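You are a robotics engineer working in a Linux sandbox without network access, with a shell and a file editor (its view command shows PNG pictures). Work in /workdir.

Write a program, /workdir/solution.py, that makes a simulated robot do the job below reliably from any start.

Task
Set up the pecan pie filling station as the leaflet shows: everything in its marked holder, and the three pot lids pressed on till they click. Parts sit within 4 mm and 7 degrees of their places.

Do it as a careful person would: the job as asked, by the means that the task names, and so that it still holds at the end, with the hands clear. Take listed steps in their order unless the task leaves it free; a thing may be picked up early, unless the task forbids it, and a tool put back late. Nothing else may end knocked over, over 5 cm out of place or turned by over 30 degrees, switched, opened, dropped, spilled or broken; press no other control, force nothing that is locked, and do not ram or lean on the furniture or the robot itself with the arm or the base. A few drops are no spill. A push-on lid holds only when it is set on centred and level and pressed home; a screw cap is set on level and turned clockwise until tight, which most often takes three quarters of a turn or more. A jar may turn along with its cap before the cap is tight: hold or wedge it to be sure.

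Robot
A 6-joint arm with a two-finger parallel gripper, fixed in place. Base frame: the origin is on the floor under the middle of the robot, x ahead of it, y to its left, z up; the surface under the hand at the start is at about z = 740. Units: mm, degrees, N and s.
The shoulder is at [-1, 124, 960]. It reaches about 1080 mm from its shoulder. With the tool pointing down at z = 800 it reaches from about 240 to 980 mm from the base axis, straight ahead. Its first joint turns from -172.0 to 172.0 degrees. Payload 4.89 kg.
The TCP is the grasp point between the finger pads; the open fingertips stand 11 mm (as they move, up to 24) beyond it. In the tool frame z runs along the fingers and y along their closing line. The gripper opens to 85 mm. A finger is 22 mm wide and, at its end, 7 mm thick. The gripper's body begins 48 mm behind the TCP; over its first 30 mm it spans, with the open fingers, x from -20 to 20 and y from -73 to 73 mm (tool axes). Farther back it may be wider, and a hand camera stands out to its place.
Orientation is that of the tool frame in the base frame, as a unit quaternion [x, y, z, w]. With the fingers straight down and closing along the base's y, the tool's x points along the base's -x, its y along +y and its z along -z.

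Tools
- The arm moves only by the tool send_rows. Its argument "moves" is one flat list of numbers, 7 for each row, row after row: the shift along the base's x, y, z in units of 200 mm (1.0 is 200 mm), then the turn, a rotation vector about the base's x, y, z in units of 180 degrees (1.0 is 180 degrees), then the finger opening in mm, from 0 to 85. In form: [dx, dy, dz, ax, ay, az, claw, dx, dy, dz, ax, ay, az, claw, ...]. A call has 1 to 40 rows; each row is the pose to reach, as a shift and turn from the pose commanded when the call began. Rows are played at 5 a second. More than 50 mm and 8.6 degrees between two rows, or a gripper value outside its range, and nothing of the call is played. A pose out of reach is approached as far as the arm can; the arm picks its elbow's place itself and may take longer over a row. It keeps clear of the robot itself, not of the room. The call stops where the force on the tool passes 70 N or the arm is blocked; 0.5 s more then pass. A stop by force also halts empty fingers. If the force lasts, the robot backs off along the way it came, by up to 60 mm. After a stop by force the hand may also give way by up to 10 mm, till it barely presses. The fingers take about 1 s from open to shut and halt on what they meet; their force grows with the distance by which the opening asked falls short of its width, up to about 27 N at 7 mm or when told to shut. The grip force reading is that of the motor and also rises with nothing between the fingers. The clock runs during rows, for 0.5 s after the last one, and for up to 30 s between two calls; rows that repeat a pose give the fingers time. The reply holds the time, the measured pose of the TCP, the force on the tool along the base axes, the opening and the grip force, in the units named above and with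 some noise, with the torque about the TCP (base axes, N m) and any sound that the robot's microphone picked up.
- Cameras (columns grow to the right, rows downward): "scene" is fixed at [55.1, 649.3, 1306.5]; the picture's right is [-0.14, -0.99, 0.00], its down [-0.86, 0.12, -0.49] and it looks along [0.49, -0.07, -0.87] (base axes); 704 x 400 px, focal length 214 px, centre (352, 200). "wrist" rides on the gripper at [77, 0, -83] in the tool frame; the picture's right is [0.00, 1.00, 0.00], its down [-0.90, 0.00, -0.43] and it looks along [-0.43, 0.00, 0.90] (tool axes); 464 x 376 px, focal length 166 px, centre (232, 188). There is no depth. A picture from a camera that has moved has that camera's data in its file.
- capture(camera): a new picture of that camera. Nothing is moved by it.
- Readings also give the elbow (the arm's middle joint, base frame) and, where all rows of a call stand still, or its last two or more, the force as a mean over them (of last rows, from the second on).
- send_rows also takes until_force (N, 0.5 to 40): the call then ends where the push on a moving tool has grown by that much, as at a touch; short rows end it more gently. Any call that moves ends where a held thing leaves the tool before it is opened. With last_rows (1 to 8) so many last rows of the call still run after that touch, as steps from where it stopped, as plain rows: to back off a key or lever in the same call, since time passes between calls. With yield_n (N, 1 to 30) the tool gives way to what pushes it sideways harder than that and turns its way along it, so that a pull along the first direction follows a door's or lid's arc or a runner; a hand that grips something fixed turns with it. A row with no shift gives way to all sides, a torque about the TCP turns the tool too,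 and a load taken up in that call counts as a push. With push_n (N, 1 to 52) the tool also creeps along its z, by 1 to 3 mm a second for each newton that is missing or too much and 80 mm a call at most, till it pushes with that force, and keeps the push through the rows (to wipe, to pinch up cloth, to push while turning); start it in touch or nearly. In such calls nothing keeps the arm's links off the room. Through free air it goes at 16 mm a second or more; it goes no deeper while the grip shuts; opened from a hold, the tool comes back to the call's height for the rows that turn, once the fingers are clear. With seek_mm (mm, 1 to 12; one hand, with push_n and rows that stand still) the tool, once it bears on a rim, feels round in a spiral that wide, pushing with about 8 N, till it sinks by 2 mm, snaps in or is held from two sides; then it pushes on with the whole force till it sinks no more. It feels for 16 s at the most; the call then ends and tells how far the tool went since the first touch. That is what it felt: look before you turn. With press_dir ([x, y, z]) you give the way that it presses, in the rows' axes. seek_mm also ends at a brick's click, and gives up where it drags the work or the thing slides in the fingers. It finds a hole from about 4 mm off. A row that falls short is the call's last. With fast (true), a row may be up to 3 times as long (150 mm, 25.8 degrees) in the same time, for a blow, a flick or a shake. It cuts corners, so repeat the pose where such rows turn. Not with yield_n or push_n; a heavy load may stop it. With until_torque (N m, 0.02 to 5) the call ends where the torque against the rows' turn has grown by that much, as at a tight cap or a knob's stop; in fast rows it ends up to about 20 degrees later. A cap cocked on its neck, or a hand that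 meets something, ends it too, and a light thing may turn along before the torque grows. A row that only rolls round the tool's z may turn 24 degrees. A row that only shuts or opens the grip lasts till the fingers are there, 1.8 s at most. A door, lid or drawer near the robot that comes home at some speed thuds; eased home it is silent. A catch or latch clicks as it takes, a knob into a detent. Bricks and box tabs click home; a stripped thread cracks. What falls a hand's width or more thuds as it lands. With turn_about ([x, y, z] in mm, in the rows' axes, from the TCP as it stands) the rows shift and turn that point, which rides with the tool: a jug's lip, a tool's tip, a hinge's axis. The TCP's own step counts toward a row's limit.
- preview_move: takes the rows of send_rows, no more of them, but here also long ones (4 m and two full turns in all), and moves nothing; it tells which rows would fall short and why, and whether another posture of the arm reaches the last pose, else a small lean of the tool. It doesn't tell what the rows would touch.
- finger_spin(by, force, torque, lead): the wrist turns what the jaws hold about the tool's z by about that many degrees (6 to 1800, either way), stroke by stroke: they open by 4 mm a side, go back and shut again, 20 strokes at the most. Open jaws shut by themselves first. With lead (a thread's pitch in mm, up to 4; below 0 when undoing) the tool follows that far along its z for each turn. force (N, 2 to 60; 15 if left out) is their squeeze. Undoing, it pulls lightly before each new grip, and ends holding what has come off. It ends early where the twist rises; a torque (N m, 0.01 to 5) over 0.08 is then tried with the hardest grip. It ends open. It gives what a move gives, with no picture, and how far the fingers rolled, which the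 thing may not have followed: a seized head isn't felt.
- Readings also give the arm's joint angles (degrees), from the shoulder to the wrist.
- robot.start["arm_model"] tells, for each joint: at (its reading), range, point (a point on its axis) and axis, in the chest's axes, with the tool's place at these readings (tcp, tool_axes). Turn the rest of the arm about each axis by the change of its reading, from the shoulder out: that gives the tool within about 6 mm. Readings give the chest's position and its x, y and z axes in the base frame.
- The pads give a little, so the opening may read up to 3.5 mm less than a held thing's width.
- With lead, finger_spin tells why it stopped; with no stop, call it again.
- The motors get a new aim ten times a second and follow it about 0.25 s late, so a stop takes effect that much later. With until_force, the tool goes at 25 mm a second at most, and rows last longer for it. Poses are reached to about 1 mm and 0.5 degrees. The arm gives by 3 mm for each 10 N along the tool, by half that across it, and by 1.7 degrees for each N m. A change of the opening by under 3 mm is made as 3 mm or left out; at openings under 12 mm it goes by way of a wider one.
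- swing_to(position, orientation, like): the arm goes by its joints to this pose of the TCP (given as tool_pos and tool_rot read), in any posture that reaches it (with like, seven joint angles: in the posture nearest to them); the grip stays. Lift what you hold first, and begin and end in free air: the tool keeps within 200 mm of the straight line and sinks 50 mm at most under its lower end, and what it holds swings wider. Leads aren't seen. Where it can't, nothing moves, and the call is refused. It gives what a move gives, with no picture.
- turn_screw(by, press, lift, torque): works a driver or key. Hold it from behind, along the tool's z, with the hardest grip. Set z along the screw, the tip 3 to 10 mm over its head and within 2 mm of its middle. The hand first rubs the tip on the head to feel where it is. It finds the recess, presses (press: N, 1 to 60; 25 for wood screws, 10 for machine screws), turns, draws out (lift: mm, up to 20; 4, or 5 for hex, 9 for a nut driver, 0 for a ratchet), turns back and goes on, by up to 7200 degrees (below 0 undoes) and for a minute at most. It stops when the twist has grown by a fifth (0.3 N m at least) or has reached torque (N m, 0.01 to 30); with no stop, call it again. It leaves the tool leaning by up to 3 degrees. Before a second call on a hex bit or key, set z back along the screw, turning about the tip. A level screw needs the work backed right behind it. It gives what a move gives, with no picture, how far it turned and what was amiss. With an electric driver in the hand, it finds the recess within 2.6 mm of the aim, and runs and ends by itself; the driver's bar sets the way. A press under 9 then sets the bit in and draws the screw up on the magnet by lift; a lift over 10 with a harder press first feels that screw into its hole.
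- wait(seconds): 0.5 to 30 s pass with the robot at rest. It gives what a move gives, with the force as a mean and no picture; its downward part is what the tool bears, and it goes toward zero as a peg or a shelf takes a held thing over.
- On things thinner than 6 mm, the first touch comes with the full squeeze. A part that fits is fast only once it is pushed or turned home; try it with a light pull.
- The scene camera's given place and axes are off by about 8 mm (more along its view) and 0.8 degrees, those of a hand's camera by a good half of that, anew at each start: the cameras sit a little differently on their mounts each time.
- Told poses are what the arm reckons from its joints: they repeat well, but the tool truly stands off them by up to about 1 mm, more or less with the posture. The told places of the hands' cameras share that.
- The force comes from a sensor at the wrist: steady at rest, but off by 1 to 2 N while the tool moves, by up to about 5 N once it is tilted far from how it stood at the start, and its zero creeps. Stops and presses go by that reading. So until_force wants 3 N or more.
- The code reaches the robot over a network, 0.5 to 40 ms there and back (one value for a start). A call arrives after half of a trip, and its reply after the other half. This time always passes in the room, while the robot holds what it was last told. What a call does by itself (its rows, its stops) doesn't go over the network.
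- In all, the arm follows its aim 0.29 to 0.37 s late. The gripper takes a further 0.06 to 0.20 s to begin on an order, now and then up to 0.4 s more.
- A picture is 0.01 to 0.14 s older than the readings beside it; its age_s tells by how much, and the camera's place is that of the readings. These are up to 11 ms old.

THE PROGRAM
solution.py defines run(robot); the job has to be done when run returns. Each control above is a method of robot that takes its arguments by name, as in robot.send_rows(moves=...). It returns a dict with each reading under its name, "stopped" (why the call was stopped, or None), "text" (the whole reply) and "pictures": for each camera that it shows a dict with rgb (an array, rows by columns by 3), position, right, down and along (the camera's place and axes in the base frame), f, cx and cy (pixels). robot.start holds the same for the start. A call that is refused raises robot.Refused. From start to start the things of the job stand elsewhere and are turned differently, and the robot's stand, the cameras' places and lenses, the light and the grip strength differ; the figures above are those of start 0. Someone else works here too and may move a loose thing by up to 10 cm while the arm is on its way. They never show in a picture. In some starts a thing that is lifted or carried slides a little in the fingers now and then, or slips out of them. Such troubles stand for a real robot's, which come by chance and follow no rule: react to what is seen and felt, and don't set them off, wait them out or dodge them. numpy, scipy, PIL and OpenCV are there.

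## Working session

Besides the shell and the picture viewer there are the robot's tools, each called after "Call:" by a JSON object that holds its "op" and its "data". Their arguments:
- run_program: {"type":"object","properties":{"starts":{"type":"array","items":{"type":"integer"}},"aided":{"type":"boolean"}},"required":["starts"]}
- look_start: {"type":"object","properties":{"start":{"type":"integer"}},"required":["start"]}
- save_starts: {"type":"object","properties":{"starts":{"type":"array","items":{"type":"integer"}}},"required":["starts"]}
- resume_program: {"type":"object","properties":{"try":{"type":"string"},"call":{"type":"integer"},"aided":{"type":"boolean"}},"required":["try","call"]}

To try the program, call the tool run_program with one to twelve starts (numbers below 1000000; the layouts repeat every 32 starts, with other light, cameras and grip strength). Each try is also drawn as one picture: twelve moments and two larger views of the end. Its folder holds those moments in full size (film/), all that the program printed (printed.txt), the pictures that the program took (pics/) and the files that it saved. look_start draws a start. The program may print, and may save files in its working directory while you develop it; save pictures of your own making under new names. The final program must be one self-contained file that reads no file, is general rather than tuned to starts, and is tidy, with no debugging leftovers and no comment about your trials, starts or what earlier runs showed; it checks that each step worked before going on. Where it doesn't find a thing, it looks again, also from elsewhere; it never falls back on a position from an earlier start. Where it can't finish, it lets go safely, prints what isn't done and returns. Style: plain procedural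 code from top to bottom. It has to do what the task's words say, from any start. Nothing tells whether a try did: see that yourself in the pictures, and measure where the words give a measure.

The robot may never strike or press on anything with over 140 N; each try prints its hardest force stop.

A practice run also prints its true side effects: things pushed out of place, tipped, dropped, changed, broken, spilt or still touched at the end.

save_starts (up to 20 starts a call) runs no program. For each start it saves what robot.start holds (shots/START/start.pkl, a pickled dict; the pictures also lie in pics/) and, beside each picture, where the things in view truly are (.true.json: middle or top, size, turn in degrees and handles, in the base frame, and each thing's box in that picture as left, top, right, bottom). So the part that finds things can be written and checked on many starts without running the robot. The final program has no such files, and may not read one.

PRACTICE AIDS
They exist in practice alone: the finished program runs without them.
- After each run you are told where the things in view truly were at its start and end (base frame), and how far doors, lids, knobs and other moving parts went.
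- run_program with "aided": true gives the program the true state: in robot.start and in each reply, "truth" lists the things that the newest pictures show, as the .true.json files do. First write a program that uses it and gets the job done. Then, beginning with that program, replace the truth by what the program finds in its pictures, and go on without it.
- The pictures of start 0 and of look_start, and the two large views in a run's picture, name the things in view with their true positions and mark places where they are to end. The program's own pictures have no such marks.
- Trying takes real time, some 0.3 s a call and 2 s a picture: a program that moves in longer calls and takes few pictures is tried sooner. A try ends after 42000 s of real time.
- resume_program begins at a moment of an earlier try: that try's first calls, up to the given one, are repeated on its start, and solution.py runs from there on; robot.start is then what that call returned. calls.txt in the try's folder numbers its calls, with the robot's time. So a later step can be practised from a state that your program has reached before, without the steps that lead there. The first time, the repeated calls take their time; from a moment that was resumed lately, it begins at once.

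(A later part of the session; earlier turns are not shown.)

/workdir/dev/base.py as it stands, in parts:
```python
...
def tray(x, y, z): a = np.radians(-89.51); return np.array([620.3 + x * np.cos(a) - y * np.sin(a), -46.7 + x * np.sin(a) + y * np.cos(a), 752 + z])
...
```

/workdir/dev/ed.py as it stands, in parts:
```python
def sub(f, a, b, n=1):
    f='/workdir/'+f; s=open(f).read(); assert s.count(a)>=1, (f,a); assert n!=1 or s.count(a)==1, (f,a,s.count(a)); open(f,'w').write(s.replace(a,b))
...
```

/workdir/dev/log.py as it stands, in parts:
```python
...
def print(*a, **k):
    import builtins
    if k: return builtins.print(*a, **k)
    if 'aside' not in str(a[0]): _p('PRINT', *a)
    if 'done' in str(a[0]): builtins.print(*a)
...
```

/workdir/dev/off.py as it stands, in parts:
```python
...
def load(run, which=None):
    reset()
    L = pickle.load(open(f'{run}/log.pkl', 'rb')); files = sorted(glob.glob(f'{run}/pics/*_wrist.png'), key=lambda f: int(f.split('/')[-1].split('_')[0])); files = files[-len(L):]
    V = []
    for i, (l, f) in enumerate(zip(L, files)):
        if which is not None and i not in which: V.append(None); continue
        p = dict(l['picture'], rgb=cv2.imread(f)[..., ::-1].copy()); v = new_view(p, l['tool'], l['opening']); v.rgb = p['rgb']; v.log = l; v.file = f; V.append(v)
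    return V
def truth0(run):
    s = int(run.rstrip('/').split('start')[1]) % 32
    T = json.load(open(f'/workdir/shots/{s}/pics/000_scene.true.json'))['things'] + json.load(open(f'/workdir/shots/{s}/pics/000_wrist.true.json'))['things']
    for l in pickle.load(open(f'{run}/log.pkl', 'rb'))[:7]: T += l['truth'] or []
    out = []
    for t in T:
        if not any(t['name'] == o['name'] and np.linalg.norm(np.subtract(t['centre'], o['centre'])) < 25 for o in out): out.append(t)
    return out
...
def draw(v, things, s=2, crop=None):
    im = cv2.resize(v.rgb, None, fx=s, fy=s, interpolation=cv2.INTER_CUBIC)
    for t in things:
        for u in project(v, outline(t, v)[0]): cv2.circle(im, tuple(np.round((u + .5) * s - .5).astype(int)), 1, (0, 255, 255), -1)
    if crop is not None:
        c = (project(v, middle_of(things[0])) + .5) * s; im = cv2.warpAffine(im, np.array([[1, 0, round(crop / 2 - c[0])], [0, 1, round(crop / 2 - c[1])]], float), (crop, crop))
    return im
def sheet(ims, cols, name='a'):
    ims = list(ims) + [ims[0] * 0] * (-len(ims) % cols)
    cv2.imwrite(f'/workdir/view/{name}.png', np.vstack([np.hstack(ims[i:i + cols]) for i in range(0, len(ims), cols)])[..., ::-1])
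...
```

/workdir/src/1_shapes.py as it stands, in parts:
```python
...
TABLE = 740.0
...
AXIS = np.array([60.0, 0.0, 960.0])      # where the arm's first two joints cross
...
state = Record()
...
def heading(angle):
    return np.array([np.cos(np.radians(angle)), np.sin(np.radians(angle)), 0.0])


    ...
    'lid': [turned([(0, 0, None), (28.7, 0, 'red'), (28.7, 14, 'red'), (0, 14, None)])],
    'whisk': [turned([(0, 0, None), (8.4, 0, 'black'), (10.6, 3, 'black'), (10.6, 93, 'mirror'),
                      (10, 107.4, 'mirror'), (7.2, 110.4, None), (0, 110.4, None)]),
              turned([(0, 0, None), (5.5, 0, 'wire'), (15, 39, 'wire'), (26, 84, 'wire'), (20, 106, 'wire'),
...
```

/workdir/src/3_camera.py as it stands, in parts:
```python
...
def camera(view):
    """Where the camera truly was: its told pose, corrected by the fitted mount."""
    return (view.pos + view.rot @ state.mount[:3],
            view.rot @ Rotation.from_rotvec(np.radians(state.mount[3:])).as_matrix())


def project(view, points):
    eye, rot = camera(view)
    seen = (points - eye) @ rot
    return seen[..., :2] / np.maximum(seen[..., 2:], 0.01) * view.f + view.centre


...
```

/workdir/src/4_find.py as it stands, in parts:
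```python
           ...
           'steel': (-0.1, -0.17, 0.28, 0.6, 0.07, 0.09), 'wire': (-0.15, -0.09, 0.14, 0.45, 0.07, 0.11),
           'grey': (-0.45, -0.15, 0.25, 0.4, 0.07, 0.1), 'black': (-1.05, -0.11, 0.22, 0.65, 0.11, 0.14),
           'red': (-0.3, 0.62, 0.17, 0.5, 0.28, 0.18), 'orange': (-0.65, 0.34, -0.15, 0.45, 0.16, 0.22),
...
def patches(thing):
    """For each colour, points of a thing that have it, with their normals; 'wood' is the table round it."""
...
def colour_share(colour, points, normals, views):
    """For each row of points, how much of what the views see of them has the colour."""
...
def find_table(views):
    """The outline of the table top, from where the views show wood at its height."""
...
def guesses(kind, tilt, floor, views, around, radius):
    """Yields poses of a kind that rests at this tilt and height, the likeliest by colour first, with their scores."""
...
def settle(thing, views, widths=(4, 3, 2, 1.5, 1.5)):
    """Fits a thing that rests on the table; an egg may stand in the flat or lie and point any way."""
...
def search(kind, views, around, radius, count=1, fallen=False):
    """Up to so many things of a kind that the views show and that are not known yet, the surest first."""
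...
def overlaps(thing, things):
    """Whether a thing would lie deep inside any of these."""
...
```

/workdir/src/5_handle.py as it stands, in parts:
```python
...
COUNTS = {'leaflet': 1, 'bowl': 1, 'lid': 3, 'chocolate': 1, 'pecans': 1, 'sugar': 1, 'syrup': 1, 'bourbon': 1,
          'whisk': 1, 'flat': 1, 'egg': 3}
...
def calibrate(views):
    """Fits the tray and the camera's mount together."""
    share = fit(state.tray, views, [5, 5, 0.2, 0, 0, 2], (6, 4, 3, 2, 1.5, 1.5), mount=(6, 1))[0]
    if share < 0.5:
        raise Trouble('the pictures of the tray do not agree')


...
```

```bash
cd /workdir && cat src/5_handle.py
```

```text
# ---------------------------------------------------------------- keeping track of the things

COUNTS = {'leaflet': 1, 'bowl': 1, 'lid': 3, 'chocolate': 1, 'pecans': 1, 'sugar': 1, 'syrup': 1, 'bourbon': 1,
          'whisk': 1, 'flat': 1, 'egg': 3}


def outward(point):
    return bearing(point - AXIS)


def copy_of(thing):
    return new_thing(thing.kind, thing.pos, thing.rot)


def lacking(kind):
    return COUNTS[kind] - sum(thing.kind == kind for thing in state.things)


def find_tray():
    """Looks over the table from high up, in one direction after another, till the tray is seen."""
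    for direction, away in ((25, 600), (60, 600), (-15, 600), (40, 750), (0, 750), (100, 600), (-55, 600)):
        middle = np.r_[AXIS[:2], TABLE] + away * heading(direction)
        view = look(middle, 500, direction, 77, TABLE + 340)
        state.table = find_table([view])
        found = search('tray', [view], middle, 650) if state.table is not None else []
        if found:
            state.tray = found[0]
            state.things.append(state.tray)
            return view
    raise Trouble('the tray was not found')


def round_tray(x, y):
    """A point of the table, x to the right of the tray's middle and y behind it, and the bearing of y."""
    back = state.tray.rot[:, 1] * np.sign(state.tray.rot[:, 1] @ (state.tray.pos - AXIS))
    return np.r_[state.tray.pos[:2], TABLE] + x * np.cross(back, UP) + y * back, bearing(back)


def look_round_tray(stations, reach, lowest):
    views = []
    for x, y, swerve, slope in stations:
        target, yaw = round_tray(x, y)
        views.append(look(target, reach, yaw + swerve, slope, lowest))
    return views


def calibrate(views):
    """Fits the tray and the camera's mount together."""
    share = fit(state.tray, views, [5, 5, 0.2, 0, 0, 2], (6, 4, 3, 2, 1.5, 1.5), mount=(6, 1))[0]
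    if share < 0.5:
        raise Trouble('the pictures of the tray do not agree')


def take_stock():
    """Finds the tray, calibrates the camera on it and finds everything else; what is on the tray goes with it."""
    kept, state.things, former = [thing for thing in state.things if thing.place], [], state.tray
    move(line(state.aim, lifted(state.aim, max(state.aim[0][2], TABLE + 360))))
    views = [find_tray()]
    views += look_round_tray([(450, 100, 0, 65), (400, -120, -60, 77), (170, -100, 50, 77), (-170, -100, -50, 77),
                              (-420, -150, 60, 77), (-400, 50, 0, 65)], 430, TABLE + 310)
    calibrate(views)
    state.table = find_table(views)
    for thing in kept:
        spin = state.tray.rot @ former.rot.T
        thing.pos, thing.rot = state.tray.pos + spin @ (thing.pos - former.pos), spin @ thing.rot
    state.things += kept
    for kind in filter(lacking, COUNTS):
        state.things += search(kind, views, state.tray.pos, 800, lacking(kind))
    lowest = TABLE + (310 if lacking('leaflet') else 190)
    views += look_round_tray([(-40, -20, 80, 65), (0, -20, 0, 45), (40, -20, -80, 65), (0, -40, 0, 88)], 300, lowest)
    calibrate(views)
    for thing in others(state.tray, *kept):
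        settle(thing, views, (2, 1.5))
    if any(lacking(kind) for kind in COUNTS):
        search_table()
    return True


def search_table():
    """Looks over the whole table again, from closer by, for whatever is not known."""
    for swerve in (-40, 40):
        views = look_round_tray([(x, y, swerve * np.sign(y), 70) for x, y in
                                 ((-500, -180), (-450, 120), (-200, -180), (0, 40), (250, -180), (300, 150),
                                  (550, 100), (520, -180))], 330, TABLE + (310 if lacking('leaflet') else 210))
        for kind in COUNTS:
            if lacking(kind):
                state.things += search(kind, views, state.tray.pos, 850, lacking(kind), kind not in FIXTURES)
        if not any(lacking(kind) for kind in COUNTS if kind != 'flat'):
            return


def find_again(thing):
    """Forgets where a thing was and looks for it round there, then on the whole table."""
    state.things = others(thing)
    around = np.r_[middle_of(thing)[:2], TABLE]
    shift(UP * np.clip(TABLE + 210 - state.aim[0][2], 0, 80))
    views = [look(around, 310, outward(around) + swerve, slope, TABLE + 200)
             for swerve, slope in ((0, 55), (60, 70), (-60, 70))]
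    for one in others(state.tray):
        if not one.place and not in_place(one, views):
            state.things = others(one)
            state.things += search(one.kind, views, one.pos, 200, 1, one.kind not in FIXTURES)
    state.things += search(thing.kind, views, around, 260, 1, True)
    if any(lacking(kind) for kind in COUNTS if kind not in FIXTURES):
        search_table()


def in_place(thing, views):
    """False if the views have a thing's place well in sight and do not show it there."""
    trial = copy_of(thing)
    share, length, _ = fit(trial, views, [1.5, 1.5, 0.5, 0, 0, 0], (2, 1.5), itself=thing)
    return length < 40 or share > 0.3


def line_up(view, thing):
    """Shifts a view till it agrees with the tray or an egg's cup, which takes out the arm's error in that posture."""
    mark = copy_of(state.tray)
    if thing.kind == 'egg':
        mark = new_thing('cup', seat_of(thing.place).pos - mark.rot @ MODELS['cup'][0].at, mark.rot)
    known = mark.pos
    fit(mark, [view], [1, 1, 1, 0, 0, 0], (5, 3, 2, 1.5), itself=state.tray)
    view.pos = view.pos + known - mark.pos


def rough_in_holder(thing, views):
    """Fits a thing in its holder roughly; an egg may lean there any way."""
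    trials, seat = [copy_of(thing)], seat_of(thing.place)
    if thing.kind == 'egg':
        for angle, tilt in product(range(0, 360, 60), (7, 20)):
            rot = turn(heading(angle + 90), tilt)
            trials.append(new_thing('egg', seat.pos + 1.8 * heading(angle) + EGG_BALL * (UP - rot[:, 2]), rot))
    shares = [fit(trial, views, [4, 4, 3, 8, 8, 8], (7, 4, 2.5), itself=thing)[0] for trial in trials]
    thing.pos, thing.rot = trials[np.argmax(shares)].pos, trials[np.argmax(shares)].rot


def look_closely(thing):
    """Fits a thing in full from low views on several sides. Returns whether they show it."""
    middle, reach = middle_of(thing), 135 if thing.kind == 'egg' else 115 + 1.3 * MODELS[thing.kind][0].span
    sides = [(outward(middle) - 45, 45), (outward(middle) + 45, 35)]
    if tilt_of(thing) > 45:
        across = outward(middle) + (bearing(thing.rot[:, 2]) - outward(middle) + 180) % 180 - 90
        sides = [(across + 50 * np.sign(wrap(outward(middle) - across)), 65), (across, 35)]
    elif thing.kind == 'egg':
        sides, reach = [(outward(middle) + swerve, 25) for swerve in (-55, 0, 55)], 68 if thing.place else reach
    views = []
    for yaw, slope in sides:
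        try:
            views.append(look(middle, reach, yaw, slope, subject=thing, taken=views))
        except Trouble:
            if len(views) < 2:
                raise
    if thing.place:
        rough_in_holder(thing, views)
        for view in views:
            line_up(view, thing)
    elif thing.kind == 'egg':
        settle(thing, views, (6, 4, 2.5, 1.5))
    share = fit(thing, views, [4, 4, 3, 8, 8, 8], (5, 3, 2, 1.5, 1.5))[0]
    thing.measured = share > (0.65 if thing.kind == 'egg' else 0.35)
    return thing.measured


# ---------------------------------------------------------------- choosing how to grip

def grip(height, width, depth, pitch=0, side=0.0, spin=0, cost=0.0):
    """A pose of the tool in a thing's axes, with the point at this height so deep between the fingertips."""
    rot = pointing_down(0, pitch) @ turn(UP, spin)
    return Record(pos=UP * height - rot @ [side, 0, fingertip(width) - depth], rot=rot, width=width, cost=cost)


def leaning(height, width, depth, pitches):
    return [grip(height, width, depth, pitch, cost=abs(pitch) / 3) for pitch in pitches]


GRIPS = {
    'bowl': [Record(pos=np.array([0, 81.5, 76]), rot=turn([1, 0, 0], -13) @ pointing_down(yaw), width=4.3, cost=0)
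             for yaw in (0, 180)],
    'egg': [grip(25, 42.5, 8.5)] + [grip(25, 42.5, 7, pitch, 4.5 * np.sign(pitch), cost=2 + abs(pitch - 42) / 30)
                                    for pitch in (20, 35, 43, 50, 58, -35, -45, -55, -63)],
    'syrup': leaning(126, 23.6, 17, (0, 15, -15, 30)) + leaning(68, 48, 13, (45, -45, 55, -55)),
    'bourbon': leaning(103, 23, 17, (0, 15, -15, 30)) + leaning(52, 33.5, 9, (45, -45, 55, -55)),
    'lid': [grip(8, 58.3, 6)] + [grip(9.5, 58.3, 4.5, pitch, cost=8) for pitch in (14, -14)],
    'whisk': [grip(height, 21, 9, pitch, cost=abs(pitch - 58) / 5 + abs(height - 75) / 10)
              for height in (62, 75) for pitch in (56, 62, 68)]}
GRIPS.update({kind: leaning(58, 53.6, 12, (0, 15, -15, 30, 45, -45, 55, -55)) for kind in ('sugar', 'pecans', 'chocolate')})

# Grips across or along a lying egg, good only for taking it out of a tight spot.
FREEING = [grip(25 + 3 * abs(np.sin(np.radians(spin))), np.hypot(42.5 * np.cos(np.radians(spin)), 57 * np.sin(np.radians(spin))),
                7, pitch, spin=spin, cost=4 * abs(np.sin(np.radians(spin))))
           for pitch in (60, 80, 100, 120) for spin in range(-180, 180, 30)]


def tool_poses(pos, rot, held):
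    """The tool's poses for one grip, all round a thing's axis."""
    base = axes(rot[:, 2], -UP if between(rot[:, 2], UP) > 20 else heading(0))
    poses = [(pos + r @ held.pos, r @ held.rot) for r in (base @ turn(UP, roll) for roll in range(0, 360, 15))]
    return [pose for pose in poses if between(pose[1][:, 2], -UP) < 70]


def roominess(poses, opening, things):
    """A score for each pose by the room at it and on the ways in and out; very low where there is none."""
    loose = [thing for thing in things if thing is not state.tray]
    gaps = np.full((2, len(poses)), 12.0)
    for back, up in ((0, 0), (20, 0), (45, 0), (75, 0), (0, 25), (0, 60)):
        able = np.flatnonzero(gaps.min(0) > -1)
        moved = [(poses[i][0] - back * poses[i][1][:, 2] + up * UP, poses[i][1]) for i in able]
        for row, group in zip(gaps, (loose, [state.tray])):
            row[able] = np.minimum(row[able], clearance(moved, opening, group, limit=12))
    scores = np.where(gaps.min(0) > -1, 6 * np.sqrt(np.maximum(gaps[0], 0)) + 2 * np.clip(gaps[1], -1, 4), -999)
    for i in np.flatnonzero(scores > -999):
        pos, rot = poses[i]
        failed = sum(np.linalg.norm(pos - p) < 90 and np.trace(rot.T @ r) > 2.9 for p, r in state.shunned)
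        scores[i] -= posture(pos, rot).strain + 12 * min(failed, 3)
    return scores


def best_setting(thing, seat, held, coming):
    """The score and the pose of the best way to set a thing on a seat, turning little from the pose it comes from."""
    poses = tool_poses(seat.pos, seat.rot, held)
    scores = roominess(poses, release_opening(held), others(thing, seat.on))
    scores -= [between(rot[:, 0], coming[:, 0]) / 60 + between(rot[:, 2], -UP) / 30 for _, rot in poses]
    return (scores.max(), poses[scores.argmax()]) if poses else (-999, None)


def release_opening(held):
    return held.width + (9 if held.width > 10 else 24)


def plan(thing, seat, grips):
    """The best grip that can both take a thing and set it on the seat, with the pose and opening to take it."""
    best = None
    for held in grips:
        poses = tool_poses(thing.pos, thing.rot, held)
        options = []
        for gap, cost in ((15, 0), (8, 5)) if held.width > 10 else ((32, 0),):
            scores = roominess(poses, held.width + gap, others(thing)) - cost
            options += [(score - between(pose[1][:, 0], state.aim[1][:, 0]) / 60 - abs(pose[1][2, 1]) * 12, pose, gap)
                        for score, pose in zip(scores, poses) if score > -99]
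        if options:
            score, pose, gap = max(options, key=lambda option: option[0])
            if best is None or score - held.cost + 29 > best.score:
                score += best_setting(thing, seat, held, pose[1])[0] - held.cost
                if score > -99 and (best is None or score > best.score):
                    best = Record(score=score, grip=held, pose=pose, opening=held.width + gap)
    return best


def spare_seats(thing, tilt):
    """Yields free places on the table near a thing, where it can be set down at this tilt for a while."""
    lines, around = np.arange(-450.0, 451, 30), thing.pos
    spots = np.stack(np.meshgrid(around[0] + lines, around[1] + lines, [TABLE]), -1).reshape(-1, 3)
    room = np.minimum(distance(spots + 10 * UP, others(thing), 150), inside_table(spots)) - MODELS[thing.kind][0].span
    away = np.hypot(*(spots - AXIS)[:, :2].T)
    scores = np.minimum(room, 70) - np.hypot(*(spots - around)[:, :2].T) / 10
    scores[(room < 25) | (away < 380) | (away > 880)] = -999
    while scores.max() > -999:
        spot = spots[scores.argmax()]
        scores[np.hypot(*(spots - spot)[:, :2].T) < 70] = -999
        for swerve in (180, 120, 240) if tilt else (0,):
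            trial = new_thing(thing.kind, spot, turn(UP, outward(spot) + swerve) @ turn([0, 1, 0], tilt))
            trial.pos += np.r_[(spot - middle_of(trial))[:2], TABLE - skin(trial)[:, 2].min()]
            if min(distance(skin(trial), others(thing), 30).min(), inside_table(skin(trial)).min()) > 20:
                yield Record(pos=trial.pos, rot=trial.rot, rim=0.0, on=None, place=None)


def seat_of(place):
    """Where a thing belongs: in a holder of the tray or, for a lid, on the pot in it."""
    if place in HOLDERS:
        holder = HOLDERS[place]
        return Record(pos=state.tray.pos + state.tray.rot @ holder.at, rot=np.eye(3), rim=holder.profile[:, 1].max(),
                      on=None, place=place)
    below = placed(place.split()[0])
    if below is None:
        raise Trouble('its pot is not in place')
    return Record(pos=below.pos + 76 * below.rot[:, 2], rot=np.eye(3), rim=8.0, on=below, place=place)


def placed(place):
    return next((thing for thing in state.things if thing.place == place), None)


# ---------------------------------------------------------------- taking a thing and setting it down

def creep(by, force):
    """Moves slowly till the tool is pushed back. Returns whether it was."""
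    stopped = play(line(state.aim, (state.aim[0] + by, state.aim[1]), step=3), until_force=force)
    if stopped and 'as was asked' not in stopped:
        raise Trouble('the arm was stopped: ' + stopped)
    return bool(stopped)


def ease_to(pos, rot):
    move(line(state.aim, (pos, rot), step=15, angle=5))


def still_there(thing, view):
    """Whether a view from just above shows a thing where it is thought to be; takes over a small shift."""
    tries = []
    for start in [0 * UP] + [away * heading(angle) for away in (7, 15) for angle in range(0, 360, 45)]:
        trial = new_thing(thing.kind, thing.pos + start, thing.rot)
        tries.append((fit(trial, [view], [2, 2, 0, 0, 0, 0], (6, 4, 2.5, 1.5), itself=thing)[0], trial.pos))
        if tries[0][0] > 0.65:
            break
    share, pos = max(tries, key=lambda one: one[0])
    if share < 0.4 or np.linalg.norm(pos - thing.pos) > 5:
        return False
    thing.pos = pos
    return True


def pick_up(thing, way):
    """Grips a thing as planned. Returns False if it was not there."""
    pos, rot = way.pose
    tips = pos + (fingertip(way.opening) * rot[:, 2] + 11 * np.outer([-1, 1], rot[:, 0]))
    top = skin(thing)[:, 2].max() if thing.kind != 'whisk' else pos[2]
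    back = np.clip((top + 12 - tips[:, 2].min()) / -rot[2, 2], 30, 75)
    travel((pos - back * rot[:, 2], rot))
    set_fingers(way.opening)
    before = thing.pos
    if not still_there(thing, take_view()):
        return False
    pos = pos + thing.pos - before
    ease_to(pos - back * rot[:, 2], rot)
    if creep(back * rot[:, 2], 6):
        state.shunned.append(way.pose)
        shift(-np.linalg.norm(state.aim[0] - pos + back * rot[:, 2]) * rot[:, 2])
        return False
    set_fingers(way.grip.width - 5 if thing.kind == 'egg' else 0)
    if abs(state.reply['opening'] - way.grip.width) > (2.2 if thing.kind == 'bowl' else 3.3):
        state.shunned.append(way.pose)
        set_fingers(way.opening)
        shift(-back * rot[:, 2])
        return False
    pos, rot = state.tool
    between_fingers = (thing.pos - pos) @ rot
    if thing.kind != 'bowl':
        between_fingers[1] = -(way.grip.pos @ way.grip.rot)[1]
    state.held, state.in_hand, state.width = thing, (between_fingers, rot.T @ thing.rot), state.reply['opening']
    thing.place, thing.measured = None, False
    shift(UP * 25, 9)
    return True


def held_grip():
    """The grip as it truly is."""
    pos, rot = state.in_hand
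    return Record(pos=-pos @ rot, rot=rot.T, width=state.width)


def look_in_hand(view):
    """Fits the held thing, which may have slid between the pads."""
    thing, (pos, rot) = state.held, state.tool
    freedom = {'bowl': [2, 1, 2, 5, 3, 1], 'egg': [2, 0, 2, 0.5, 0.5, 0.5]}.get(thing.kind, [2, 0, 2, 0.3, 2, 0.3])
    tries = []
    for slide in (0, 5, 10, 16):
        trial = new_thing(thing.kind, thing.pos - slide * UP, thing.rot)
        share = fit(trial, [view], freedom, (8, 5, 3, 2.5, 2), rot, pos + 12 * rot[:, 2], itself=thing)[0]
        tries.append((share - 0.15 * bool(tries), trial))
        if tries[0][0] > 0.7:
            break
    share, trial = max(tries, key=lambda one: one[0])
    if share > 0.3:
        thing.pos, thing.rot = trial.pos, trial.rot
        state.in_hand = (thing.pos - pos) @ rot, rot.T @ thing.rot
    return share


def seen_seat(seat, view):
    """The seat's middle as this view has it, which takes out the arm's own error in this posture."""
    if not seat.place:
        return seat.pos
    tray = copy_of(state.tray)
    share, length, _ = fit(tray, [view], [0.15, 0.15, 0.08, 0, 0, 0], (4, 2.5, 1.5), itself=state.tray)
    if length > 200 and share < 0.3:
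        state.lost = state.tray
        raise Trouble('the tray is not where it was')
    return seat.pos + tray.pos - state.tray.pos


def centre_foot(foot, pos, rot):
    """The joints go in steps, so an egg is set down again at slightly other angles till its foot is on the spot."""
    for count in range(8):
        if np.hypot(*(state.held.pos - foot)[:2]) < 0.3 + 0.03 * count:
            return
        nudge = turn(heading(100 * count) + UP, 0.6)
        ease_to(foot + nudge @ (pos - foot) + 3 * UP, nudge @ rot)
        creep(-9 * UP, 3.5)


def set_down(seat):
    """Carries the held thing over its seat, lines it up by a picture and lowers it till it stands."""
    thing = state.held
    for attempt in range(4):
        if attempt == 0 or between(thing.rot[:, 2], seat.rot[:, 2]) > 8:
            score, pose = best_setting(thing, seat, held_grip(), state.aim[1])
            if score < -99:
                raise Trouble('there is no room for the hand at its place')
            travel((pose[0] + UP * (seat.rim + 14), pose[1]))
        view = take_view()
        look_in_hand(view)
        if between(thing.rot[:, 2], seat.rot[:, 2]) > 8:
            continue
        foot, axis = seen_seat(seat, view), seat.rot[:, 2]
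        standing_egg = thing.kind == 'egg' and seat.place
        if standing_egg:
            # An egg cannot balance: it is set down leaning a little, and comes to rest against the cup's wall.
            side = unit(state.tool[1][:, 1] * [1, 1, 0]) * (-1) ** state.attempt
            foot, axis = foot + 0.2 * side, turn(np.cross(UP, side), 2.5) @ UP
        righting = swing(thing.rot[:, 2], axis)
        pos, rot = foot + righting @ (state.tool[0] - thing.pos), righting @ state.tool[1]
        ease_to(pos + UP * (seat.rim + 5), rot)
        touched = creep(-UP * (seat.rim + 21), 3.5 if thing.kind == 'egg' else 5)
        above = state.tool[0][2] - pos[2]
        if touched and above < max(3.0, min(seat.rim - 3, 6)):
            if standing_egg:
                centre_foot(foot + UP * above, pos + UP * above, rot)
            return
        shift(UP * (seat.rim + 14 - above), 9)
    raise Trouble('it does not go into its place')


def let_go():
    """Opens the fingers and draws them back off the thing."""
    thing, held = state.held, held_grip()
    state.held = None
    set_fingers(release_opening(held))
    ways = [-60 * state.aim[1][:, 2], 60 * UP]
    gaps = [clearance(line(state.aim, (state.aim[0] + way, state.aim[1]), step=10), state.opening, others(thing)).min()
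            for way in ways]
    shift(ways[int(gaps[0] < min(0, gaps[1]))], 12)


def press_lid(lid):
    """Presses on a lid with the fingertips, harder and harder, till it snaps on."""
    poses = [(lid.pos + UP * (17 + fingertip(24)), pointing_down(yaw)) for yaw in range(0, 360, 15)]
    scores = roominess(poses, 24, others(lid)) - [between(rot[:, 0], state.aim[1][:, 0]) / 20 for _, rot in poses]
    pos, rot = poses[scores.argmax()]
    travel((pos + 20 * UP, rot))
    set_fingers(24)
    ease_to(pos, rot)
    unloaded = state.reply['wrist_force'][2]
    while not state.clicks and state.reply['wrist_force'][2] - unloaded < 52 and pos[2] - state.aim[0][2] < 36:
        shift(-3 * UP, 0.8)
    play(line(state.aim, (pos, rot), step=6))
    shift(15 * UP)
    return state.clicks > 0
```

```bash
cd /workdir && cat src/6_run.py; cat dev/log.py dev/mk.sh dev/det.py dev/off.py
```

```text
# ---------------------------------------------------------------- the job

STEPS = [('bowl', 'bowl'), ('egg', 'egg 3'), ('egg', 'egg 2'), ('egg', 'egg 1'), ('syrup', 'syrup'),
         ('bourbon', 'bourbon'), ('sugar', 'sugar'), ('pecans', 'pecans'), ('chocolate', 'chocolate'),
         ('lid', 'sugar lid'), ('lid', 'pecans lid'), ('lid', 'chocolate lid'), ('whisk', 'whisk')]


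def sits_well(thing, slack):
    """Measures a thing in its place from several sides."""
    seat = seat_of(thing.place)
    if not look_closely(thing):
        state.lost = thing
        return False
    off, tilt = middle_of(thing) - seat.pos - UP * MODELS[thing.kind][0].middle[2], tilt_of(thing)
    print(f'{thing.place}: {np.hypot(*off[:2]):.1f} mm aside, {off[2]:.1f} mm high, {tilt:.1f} degrees')
    if thing.kind == 'egg':
        # In time an egg rolls round its cup, and leans the more the farther its foot is from the middle.
        aside = np.hypot(*(thing.pos - seat.pos)[:2])
        return np.linalg.norm(off) < 3.6 and tilt < 5.6 + 0.9 * slack and aside < 0.55 + 1.5 * slack ** 2
    return np.linalg.norm(off) < 3.6 and tilt < 4


def choose(kind, place):
    """The thing for a place: the one that is there already, or else the one that lies freest."""
    for searched in (False, True):
        things = [thing for thing in state.things if thing.kind == kind and thing.place in (place, None)]
        there = [thing for thing in things if np.linalg.norm(thing.pos - seat_of(place).pos) < 40]
        if things:
            return max(there or things, key=lambda thing: distance(skin(thing), others(thing), 40).min())
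        if not searched:
            search_table()
    raise Trouble('it was not found')


def resting_tilt(thing):
    return max(SEARCH[thing.kind][2]) if thing.kind in ('egg', 'whisk') or tilt_of(thing) > 45 else 0


def plan_by_way_of_table(thing, place):
    """A free spot from which a thing can be taken to its place, and how to get it there."""
    for seat in islice(spare_seats(thing, resting_tilt(thing)), 12):
        state.things = others(thing)
        onward = plan(new_thing(thing.kind, seat.pos, seat.rot), seat_of(place), GRIPS[thing.kind])
        state.things.append(thing)
        way = onward and plan(thing, seat, FREEING if thing.kind == 'egg' else GRIPS[thing.kind])
        if way:
            return seat, way
    raise Trouble('there is no way to grip it')


def try_step(kind, place):
    """One attempt to put a thing in its place. Returns whether it sits there as it should."""
    thing, seat = choose(kind, place), seat_of(place)
    slack = np.clip((state.attempt - 3) / 10, 0, 1)
    if thing.place and not thing.measured and kind != 'lid':
        return sits_well(thing, slack)
    if not thing.place and (kind in ('egg', 'whisk') or tilt_of(thing) > 3) and not look_closely(thing):
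        state.lost = thing
        return False
    way = plan(thing, seat, GRIPS[kind])
    if way is None:
        seat, way = plan_by_way_of_table(thing, place)
    if not pick_up(thing, way):
        state.lost = thing
        return False
    state.clicks = 0
    set_down(seat)
    let_go()
    thing.place = seat.place
    if not thing.place or (kind == 'lid' and not press_lid(thing)):
        return False
    return sits_well(thing, slack)


def put_aside():
    """Sets the held thing on a free spot of the table; an egg may be left to roll over there."""
    thing = state.held
    for tilt in (98, 60, 25) if thing.kind == 'egg' else (0, resting_tilt(thing)) if thing.kind != 'whisk' else (86,):
        for seat in islice(spare_seats(thing, tilt), 9):
            if best_setting(thing, seat, held_grip(), state.aim[1])[0] > -99:
                set_down(seat)
                let_go()
                state.lost = state.lost or thing
                return
    raise Trouble('there is no free spot for what the hand holds')


def recover():
    """After a mishap: sets down what is still held, and looks for what was lost."""
    if state.held:
        put_aside()
    thing, state.lost = state.lost, None
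    if thing and thing is state.tray:
        take_stock()
    elif thing:
        find_again(thing)


def persist(name, attempts, action, *arguments):
    """Repeats an action till it works. Returns whether it did."""
    state.shunned = []
    for state.attempt in range(attempts):
        try:
            recover()
            if action(*arguments):
                return True
        except (Trouble, state.robot.Refused) as trouble:
            print(f'{name}: {trouble}')
    return False


def finish():
    """Lowers what is still held till it rests, lets go of it and takes the hand up and away."""
    if state.held:
        creep(UP * (TABLE - 5 - skin(state.held)[:, 2].min()), 5)
        let_go()
    travel(lifted(state.aim, max(state.aim[0][2], TABLE + 280)))


def run(robot):
    state.robot, state.hands, state.things, state.held, state.lost = robot, {}, [], None, None
    state.mount, state.wood, state.opening, state.clicks = np.zeros(6), np.array([5.1, 0.2, -0.33]), 85, 0
    state.tray = None
    note(robot.start)
    state.aim = state.tool
    done = set()
    if persist('looking round', 3, take_stock):
        for kind, place in STEPS:
            if (kind != 'lid' or place.split()[0] in done) and persist(place, 16 if kind == 'egg' else 8, try_step, kind, place):
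                done.add(place)
        for kind, place in STEPS:
            if kind == 'egg' and place in done and not persist(place, 1, sits_well, placed(place), 1.0):
                if not persist(place, 16, try_step, kind, place):
                    done.remove(place)
    try:
        finish()
    except (Trouble, robot.Refused) as trouble:
        print(f'taking the hand away: {trouble}')
    undone = [place for _, place in STEPS if place not in done]
    print('not done: ' + ', '.join(undone) if undone else 'done')

# ---- development only
import pickle as _pk, sys as _sys, time as _time
_LOG = []; _T = open('trace.txt', 'w')
np.set_printoptions(suppress=True, precision=1, linewidth=220)
def _p(*a): print(f"{state.reply['time']:6.1f} c{state.calls}", *a, file=_T, flush=True)
state.calls = 0
def print(*a, **k):
    import builtins
    if k: return builtins.print(*a, **k)
    if 'aside' not in str(a[0]): _p('PRINT', *a)
    if 'done' in str(a[0]): builtins.print(*a)
_NAMES = dict(tray='tray', leaflet='leaflet', flat='egg flat', bowl='bowl', egg='brown egg', syrup='syrup', bourbon='bourbon', sugar='sugar', pecans='pecan pot', chocolate='chocolate', lid='lid', whisk='whisk')
def _true(t):
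    c = [x for x in getattr(state, 'truth', None) or [] if _NAMES[t.kind] in x['name']]
    if not c: return ''
    m = t.pos + 113.5 * t.rot[:, 2] if t.kind == 'whisk' else middle_of(t)
    x = min(c, key=lambda x: np.linalg.norm(m - x['centre'])); return f"[true-me {x['centre'] - m} tilt {x['tilt']}]"
def take_view():
    q = state.robot.capture(camera='wrist'); p = q['pictures']['wrist']; state.calls += 1
    _LOG.append(dict(picture={k: v for k, v in p.items() if k != 'rgb'}, tool=state.tool, opening=state.reply['opening'], truth=q.get('truth'),
        tag=_sys._getframe(1).f_code.co_name + '<' + _sys._getframe(2).f_code.co_name, time=state.reply['time'], mount=np.array(state.mount), table=getattr(state, 'table', None), call=state.calls,
        things=[(t.kind, t.pos.copy(), t.rot.copy(), t.place, t is state.held) for t in state.things]))
    _pk.dump(_LOG, open('log.pkl', 'wb')); state.truth = q.get('truth')
    return new_view(p, state.tool, state.reply['opening'])
def _wrap(name, fmt):
    f = globals()[name]
    def g(*a, **k):
        t0 = _time.process_time(); r = f(*a, **k); m = fmt(r, *a, **k)
        if m is not None: _p(f'v{len(_LOG)-1}', name, m, f'({_time.process_time()-t0:.0f}s)' if _time.process_time() - t0 > 3 else '')
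        return r
    globals()[name] = g
_note = note
def note(reply):
    _note(reply); state.calls += reply is not state.robot.start
    h = [l for l in reply['text'].split('\n') if l.startswith('heard')]
    if h or (reply['stopped'] and 'as was asked' not in reply['stopped']): _p('!!', reply['stopped'], h, state.tool[0], reply['wrist_force'], reply['opening'])
_fit = fit
def fit(thing, *a, **k):
    r = _fit(thing, *a, **k); state.last_fit = np.round(r, 2).tolist(); return r
_wrap('search', lambda r, kind, *a, **k: f"{kind} {[(round(t.merit, 2).item(), middle_of(t).round().tolist(), round(tilt_of(t))) for t in r]}" if len(_LOG) > 7 or len(r) < COUNTS.get(kind, 1) or min(t.merit for t in r) < .25 else None)
_wrap('calibrate', lambda r, v: f'{state.mount} {state.last_fit} z {state.tray.pos[2]:.1f}')
_wrap('look_closely', lambda r, t, *a: f'{t.kind} {state.last_fit} {middle_of(t)} tilt {tilt_of(t):.1f} az {bearing(t.rot[:, 2]):.0f} {_true(t)}')
_wrap('still_there', lambda r, t, v: f'{t.kind} {r} {state.last_fit} {_true(t)}')
_wrap('pick_up', lambda r, t, w: f"{t.kind} {r} score {w.score:.0f} beta {between(w.grip.rot[:, 2], -UP) * np.sign(-w.grip.rot[2, 0]):.0f} tilt {between(w.pose[1][:, 2], -UP):.0f} open {w.opening:.0f} width {state.reply['opening']} grip {state.reply['grip_force']}")
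_lih = look_in_hand
def look_in_hand(view):
    a = state.in_hand; r = _lih(view); b = state.in_hand
    _p(f'v{len(_LOG)-1} in hand {r:.2f} foot {b[0] - a[0]} turn {Rotation.from_matrix(b[1] @ a[1].T).as_rotvec(degrees=True)} width {state.reply["opening"]} tilt {tilt_of(state.held):.1f} {_true(state.held)}'); return r
_wrap('seen_seat', lambda r, s, v: f'{r - s.pos} {state.last_fit}')
_wrap('creep', lambda r, by, f: f"{r} foot z {state.held.pos[2]:.1f} xy {state.held.pos[:2]} F {state.reply['wrist_force']}" if state.held else f"touched F {state.reply['wrist_force']}" if r else None)
_wrap('centre_foot', lambda r, p, a, b: f'err {(state.held.pos - p)[:2]}')
_wrap('press_lid', lambda r, l: f'{r}')
_wrap('sits_well', lambda r, t, m: f'{t.place} {r} ' + (f'off {(middle_of(t) - seat_of(t.place).pos - UP * MODELS[t.kind][0].middle[2])} foot {np.hypot(*(t.pos - seat_of(t.place).pos)[:2]):.2f}' if t.place else ''))
_wrap('find_again', lambda r, t: f'{t.kind}')
_wrap('try_step', lambda r, k, p: f'{p} {r} -----------------')
#!/bin/bash
cd /workdir; cat src/*.py "$@" > solution.py; (cd /tmp && python3 -c "import runpy; runpy.run_path('/workdir/solution.py')") && wc -l solution.py
"""detection regression: det.py runs..."""
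exec(open('/workdir/dev/off.py').read())
def one(run):
    V = load(run, range(7))[:7]; state.tool = V[-1].tool
    state.table = find_table(V[:1]); t0 = time.time()
    state.tray = search('tray', V[:1], np.r_[AXIS[:2], TABLE] + 600 * heading(25), 650)[0]; state.things = [state.tray]
    calibrate(V); state.table = find_table(V)
    for kind, count in COUNTS.items(): state.things += search(kind, V, state.tray.pos, 800, count)
    T = truth0(run); out = []
    for kind in COUNTS:
        tr = [x for x in T if NAMES[kind] in x['name']]; mine = [t for t in state.things if t.kind == kind]
        if len(mine) < COUNTS[kind]: out.append(f'{kind} MISSING')
        for t in mine:
            m = t.pos + 113.5 * t.rot[:, 2] if kind == 'whisk' else middle_of(t)
            if not tr: out.append(f'{kind}?'); continue
            x = min(tr, key=lambda x: np.linalg.norm((m - x['centre'])[:2])); d = np.linalg.norm((m - x['centre'])[:2])
            if d > (30 if kind == 'leaflet' else 3.5) or t.merit < .28 or (kind == 'egg' and abs(tilt_of(t) - x['tilt']) > 20): out.append(f"{kind} d{d:.0f} m{t.merit:.2f} tilt {tilt_of(t):.0f}/{x['tilt']}")
    return f'{run[5:]} {time.time() - t0:.0f}s ' + '; '.join(out)
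from multiprocessing import Pool
with Pool(2) as p:
    for r in p.imap(one, sys.argv[1:]): print(r, flush=True)
"""offline helpers"""
import glob, pickle, sys, os, json, time
os.environ['OMP_NUM_THREADS'] = '1'
exec(''.join(open(f).read() for f in sorted(glob.glob('/workdir/src/*.py'))))
np.set_printoptions(suppress=True, linewidth=200, precision=2)
NAMES = dict(tray='tray', leaflet='leaflet', flat='egg flat', bowl='bowl', egg='brown egg', syrup='syrup', bourbon='bourbon', sugar='sugar', pecans='pecan pot', chocolate='chocolate', lid='lid', whisk='whisk')
def reset():
    state.clicks = 0; state.attempt = 0; state.lost = None; state.shunned = []; state.robot = Record(preview_move=lambda moves: dict(text=''))
    state.hands, state.things, state.held, state.opening, state.mount, state.wood = {}, [], None, 85, np.zeros(6), np.array([5.1, .2, -.33])
def load(run, which=None):
    reset()
    L = pickle.load(open(f'{run}/log.pkl', 'rb')); files = sorted(glob.glob(f'{run}/pics/*_wrist.png'), key=lambda f: int(f.split('/')[-1].split('_')[0])); files = files[-len(L):]
    V = []
    for i, (l, f) in enumerate(zip(L, files)):
        if which is not None and i not in which: V.append(None); continue
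        p = dict(l['picture'], rgb=cv2.imread(f)[..., ::-1].copy()); v = new_view(p, l['tool'], l['opening']); v.rgb = p['rgb']; v.log = l; v.file = f; V.append(v)
    return V
def truth0(run):
    s = int(run.rstrip('/').split('start')[1]) % 32
    T = json.load(open(f'/workdir/shots/{s}/pics/000_scene.true.json'))['things'] + json.load(open(f'/workdir/shots/{s}/pics/000_wrist.true.json'))['things']
    for l in pickle.load(open(f'{run}/log.pkl', 'rb'))[:7]: T += l['truth'] or []
    out = []
    for t in T:
        if not any(t['name'] == o['name'] and np.linalg.norm(np.subtract(t['centre'], o['centre'])) < 25 for o in out): out.append(t)
    return out
def restore(v):
    state.things = [new_thing(k, p, r) for k, p, r, *_ in v.log['things']]; state.mount = v.log['mount']; state.tool = v.tool; state.held = None
    for t, l in zip(state.things, v.log['things']):
        t.place = l[3]
        if l[4]: state.held = t
def draw(v, things, s=2, crop=None):
    im = cv2.resize(v.rgb, None, fx=s, fy=s, interpolation=cv2.INTER_CUBIC)
    for t in things:
        for u in project(v, outline(t, v)[0]): cv2.circle(im, tuple(np.round((u + .5) * s - .5).astype(int)), 1, (0, 255, 255), -1)
    if crop is not None:
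        c = (project(v, middle_of(things[0])) + .5) * s; im = cv2.warpAffine(im, np.array([[1, 0, round(crop / 2 - c[0])], [0, 1, round(crop / 2 - c[1])]], float), (crop, crop))
    return im
def sheet(ims, cols, name='a'):
    ims = list(ims) + [ims[0] * 0] * (-len(ims) % cols)
    cv2.imwrite(f'/workdir/view/{name}.png', np.vstack([np.hstack(ims[i:i + cols]) for i in range(0, len(ims), cols)])[..., ::-1])
def load_old(run):
    reset(); V = []
    for tag, r in pickle.load(open(run + '/log.pkl', 'rb')):
        p = r['pictures'].get('wrist')
        if p is None: continue
        v = new_view(p, (np.array(r['tool_pos']), Rotation.from_quat(r['tool_rot']).as_matrix()), r['opening']); v.rgb = p['rgb']; v.tag = tag; v.truth = r['truth']; V.append(v)
    state.mount = np.load('/workdir/dev/tray2.npy')[:6]
    return V
def nearest(V, t, n):
    s = [(np.linalg.norm(camera(v)[0] - middle_of(t)), i) for i, v in enumerate(V) if (np.abs(project(v, middle_of(t)) - [232, 130]) < [190, 100]).all()]
    return [V[i] for _, i in sorted(s)[:n]]
def resume(run, i):
    V = load(run, [i]); v = V[i]; restore(v); state.tray = state.things[0]; state.table = v.log['table']; state.aim = v.tool; state.opening = v.opening; state.reply = dict(opening=v.opening)
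    if state.held: t = state.held; state.width = v.opening; state.in_hand = (t.pos - v.tool[0]) @ v.tool[1], v.tool[1].T @ t.rot
    return v
def show(pose):
    a = posture(*pose); return f"{pose[0].round()} tilt {between(pose[1][:,2],-UP):.0f} toward {wrap(bearing(pose[1][:,2])-outward(pose[0])):.0f} yaw {wrap(yaw_of(pose[1])-outward(pose[0])):.0f} roll {a and round(a.roll)}"
```

```bash
cd /workdir && grep -n -A3 "'whisk': \[turned" /tmp/src_bak1/1_shapes.py; ls runs; cat > /tmp/w1.py <<'E'
exec(open('/workdir/dev/off.py').read())
ims=[]
for run in ['runs/020_start32','runs/020_start33','runs/020_start36','runs/020_start38']:
    V=load(run, range(11))[:11]
    T=truth0(run); w=[t for t in T if 'whisk' in t['name']][0]
    state.mount=V[10].log['mount']
    c=np.array(w['centre'],float)
    s=sorted([(np.linalg.norm(camera(v)[0]-c),i) for i,v in enumerate(V) if (np.abs(project(v,c)-[232,150])<[190,120]).all()])
    for _,i in s[:2]:
        v=V[i]; u=project(v,c); im=cv2.resize(v.rgb,None,fx=3,fy=3,interpolation=cv2.INTER_CUBIC)
        ims.append(cv2.warpAffine(im,np.array([[1,0,160-3*u[0]],[0,1,160-3*u[1]]],float),(320,320)))
sheet(ims,4)
E
python3 /tmp/w1.py
```

```text
136:    'whisk': [turned([(0, 0, None), (8.4, 0, 'black'), (10.6, 3, 'black'), (10.6, 91, 'black'), (8, 94, 'black'),
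137-                      (5.5, 94, 'steel'), (5.5, 111, None), (0, 111, None)]),
138-              turned([(0, 0, None), (5.5, 0, 'wire'), (15, 39, 'wire'), (26, 84, 'wire'), (20, 106, 'wire'),
139-                      (0, 116, None)], (0, 0, 111))]}
002_start1
004_start20
005_start20
006_start20
007_start20
008_start20
009_start20
010_start20
011_start0
011_start1
011_start10
011_start11
011_start2
011_start3
011_start4
011_start5
011_start6
011_start7
011_start8
011_start9
012_start5
013_start20
014_start0
014_start1
014_start15
014_start19
014_start24
014_start4
014_start6
014_start9
015_start9
016_start9
017_start24
018_start24
019_start24
020_start32
020_start33
020_start36
020_start38
020_start41
020_start47
020_start51
020_start56
021_start47
022_start47
023_start24
```

View /workdir/view/a.png

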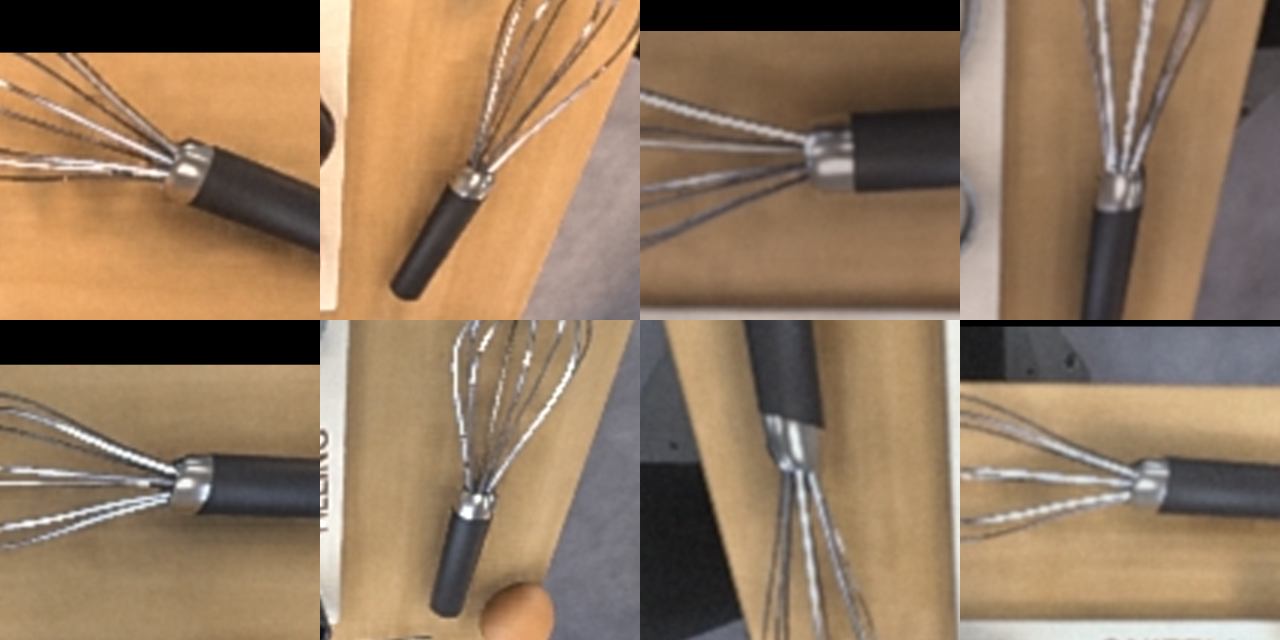

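```bash
cd /workdir && cat > /tmp/e.py <<'E'
exec(open('/workdir/dev/ed.py').read())
sub('src/1_shapes.py', """(10.6, 93, 'mirror'),
                      (10, 107.4, 'mirror'), (7.2""", """(10.6, 93, 'collar'),
                      (10, 107.4, 'collar'), (7.2""")
sub('src/4_find.py', """           'grey': (""", """           'collar': (-0.2, -0.12, 0.2, 0.55, 0.09, 0.13),
           'grey': (""")
E
cat dev/ed.py; python3 /tmp/e.py; timeout 570 python3 dev/det.py runs/020_start{32,33,36,38,41,47,51,56}
```

```text
def sub(f, a, b, n=1):
    f='/workdir/'+f; s=open(f).read(); assert s.count(a)>=1, (f,a); assert n!=1 or s.count(a)==1, (f,a,s.count(a)); open(f,'w').write(s.replace(a,b))
def fun(f, name, new):
    """replace a whole top-level function"""
    import re
    f='/workdir/'+f; s=open(f).read(); m=re.search(r'^def '+name+r'\(.*?(?=^\S|\Z)(?<!^)|^def '+name+r'\(.*?\n(?=\n\n\S)|^def '+name+r'\(.*\Z', s, re.S|re.M) if 0 else None
    i=s.index('\ndef '+name+'(')+1; m=re.search(r'\n\n+(?=\S)', s[i:]); j=i+m.start() if m else len(s.rstrip('\n'))
    open(f,'w').write(s[:i]+new.strip('\n')+s[j:])
020_start32 49s chocolate d1 m0.25 tilt 0/0; whisk d594 m0.33 tilt 86/86; flat d1 m0.26 tilt 0/0
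020_start33 42s leaflet?
020_start36 39s leaflet?
020_start38 46s leaflet?; flat d0 m0.23 tilt 0/0
020_start41 44s egg d2 m0.49 tilt 151/2
020_start47 44s leaflet?
020_start51 29s leaflet?
020_start56 32s lid d3 m0.27 tilt 0/0; lid d1 m0.27 tilt 0/0; flat d1 m0.27 tilt 0/0
```

```bash
cd /workdir && cat > /tmp/w2.py <<'E'
exec(open('/workdir/dev/off.py').read())
run='runs/020_start32'
V = load(run, range(7))[:7]; state.tool = V[-1].tool
state.table = find_table(V[:1])
state.tray = search('tray', V[:1], np.r_[AXIS[:2], TABLE] + 600 * heading(25), 650)[0]; state.things = [state.tray]
calibrate(V); state.table = find_table(V)
for kind, count in COUNTS.items():
    if kind=='whisk': break
    state.things += search(kind, V, state.tray.pos, 800, count)
print(state.table)
print([ (t['name'],t['centre']) for t in truth0(run) if 'whisk' in t['name']])
c=[]
for score, thing in islice(guesses('whisk', 86, TABLE, V, state.tray.pos, 800), 8):
    ov=overlaps(thing, state.things)
    p0=thing.pos+113.5*thing.rot[:,2]
    share, length, error = settle(thing, V)
    g=patches(thing)
    print(round(score,2), ov, p0, thing.pos+113.5*thing.rot[:,2], round(share,2), round(length), round(error,2), {k: round(float(colour_share(k,p[None],n[None],V)[0]),2) for k,(p,n) in g.items()})
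    c.append(thing)
sheet([draw(v,c[:3],1) for v in V],4)
E
python3 /tmp/w2.py
```

```text
[[-145.  625.]
 [ 765. -285.]
 [1270.  220.]
 [ 360. 1130.]]
[('short whisk', [327.0, 261.0, 759.0])]
0.56 False [ 98.   905.   760.25] [105.78 898.73 760.25] 0.14 98 0.44 {'black': 0.66, 'collar': 0.92, 'wire': 0.91, 'wood': 0.57}
0.55 False [121.48 907.43 760.25] [130.37 901.93 760.25] 0.34 98 0.28 {'black': 0.68, 'collar': 0.85, 'wire': 0.84, 'wood': 0.54}
0.52 False [-15.84 765.36 760.25] [-10.49 761.   760.25] 0.39 97 0.2 {'black': 0.66, 'collar': 0.7, 'wire': 0.68, 'wood': 0.53}
0.52 False [-47.28 739.36 760.25] [-41.72 729.81 760.25] 0.37 100 0.24 {'black': 0.56, 'collar': 0.74, 'wire': 0.63, 'wood': 0.59}
0.52 False [134.04 917.89 760.25] [141.6  913.8  760.25] 0.36 98 0.31 {'black': 0.65, 'collar': 0.8, 'wire': 0.85, 'wood': 0.53}
0.51 False [ -3.72 783.15 760.25] [  3.78 775.76 760.25] 0.44 96 0.23 {'black': 0.71, 'collar': 0.64, 'wire': 0.73, 'wood': 0.55}
0.51 False [105.81 896.2  760.25] [116.   889.12 760.25] 0.4 99 0.29 {'black': 0.68, 'collar': 0.9, 'wire': 0.86, 'wood': 0.57}
0.49 False [118.39 908.62 760.25] [128.97 901.27 760.25] 0.36 98 0.3 {'black': 0.68, 'collar': 0.87, 'wire': 0.85, 'wood': 0.54}
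```

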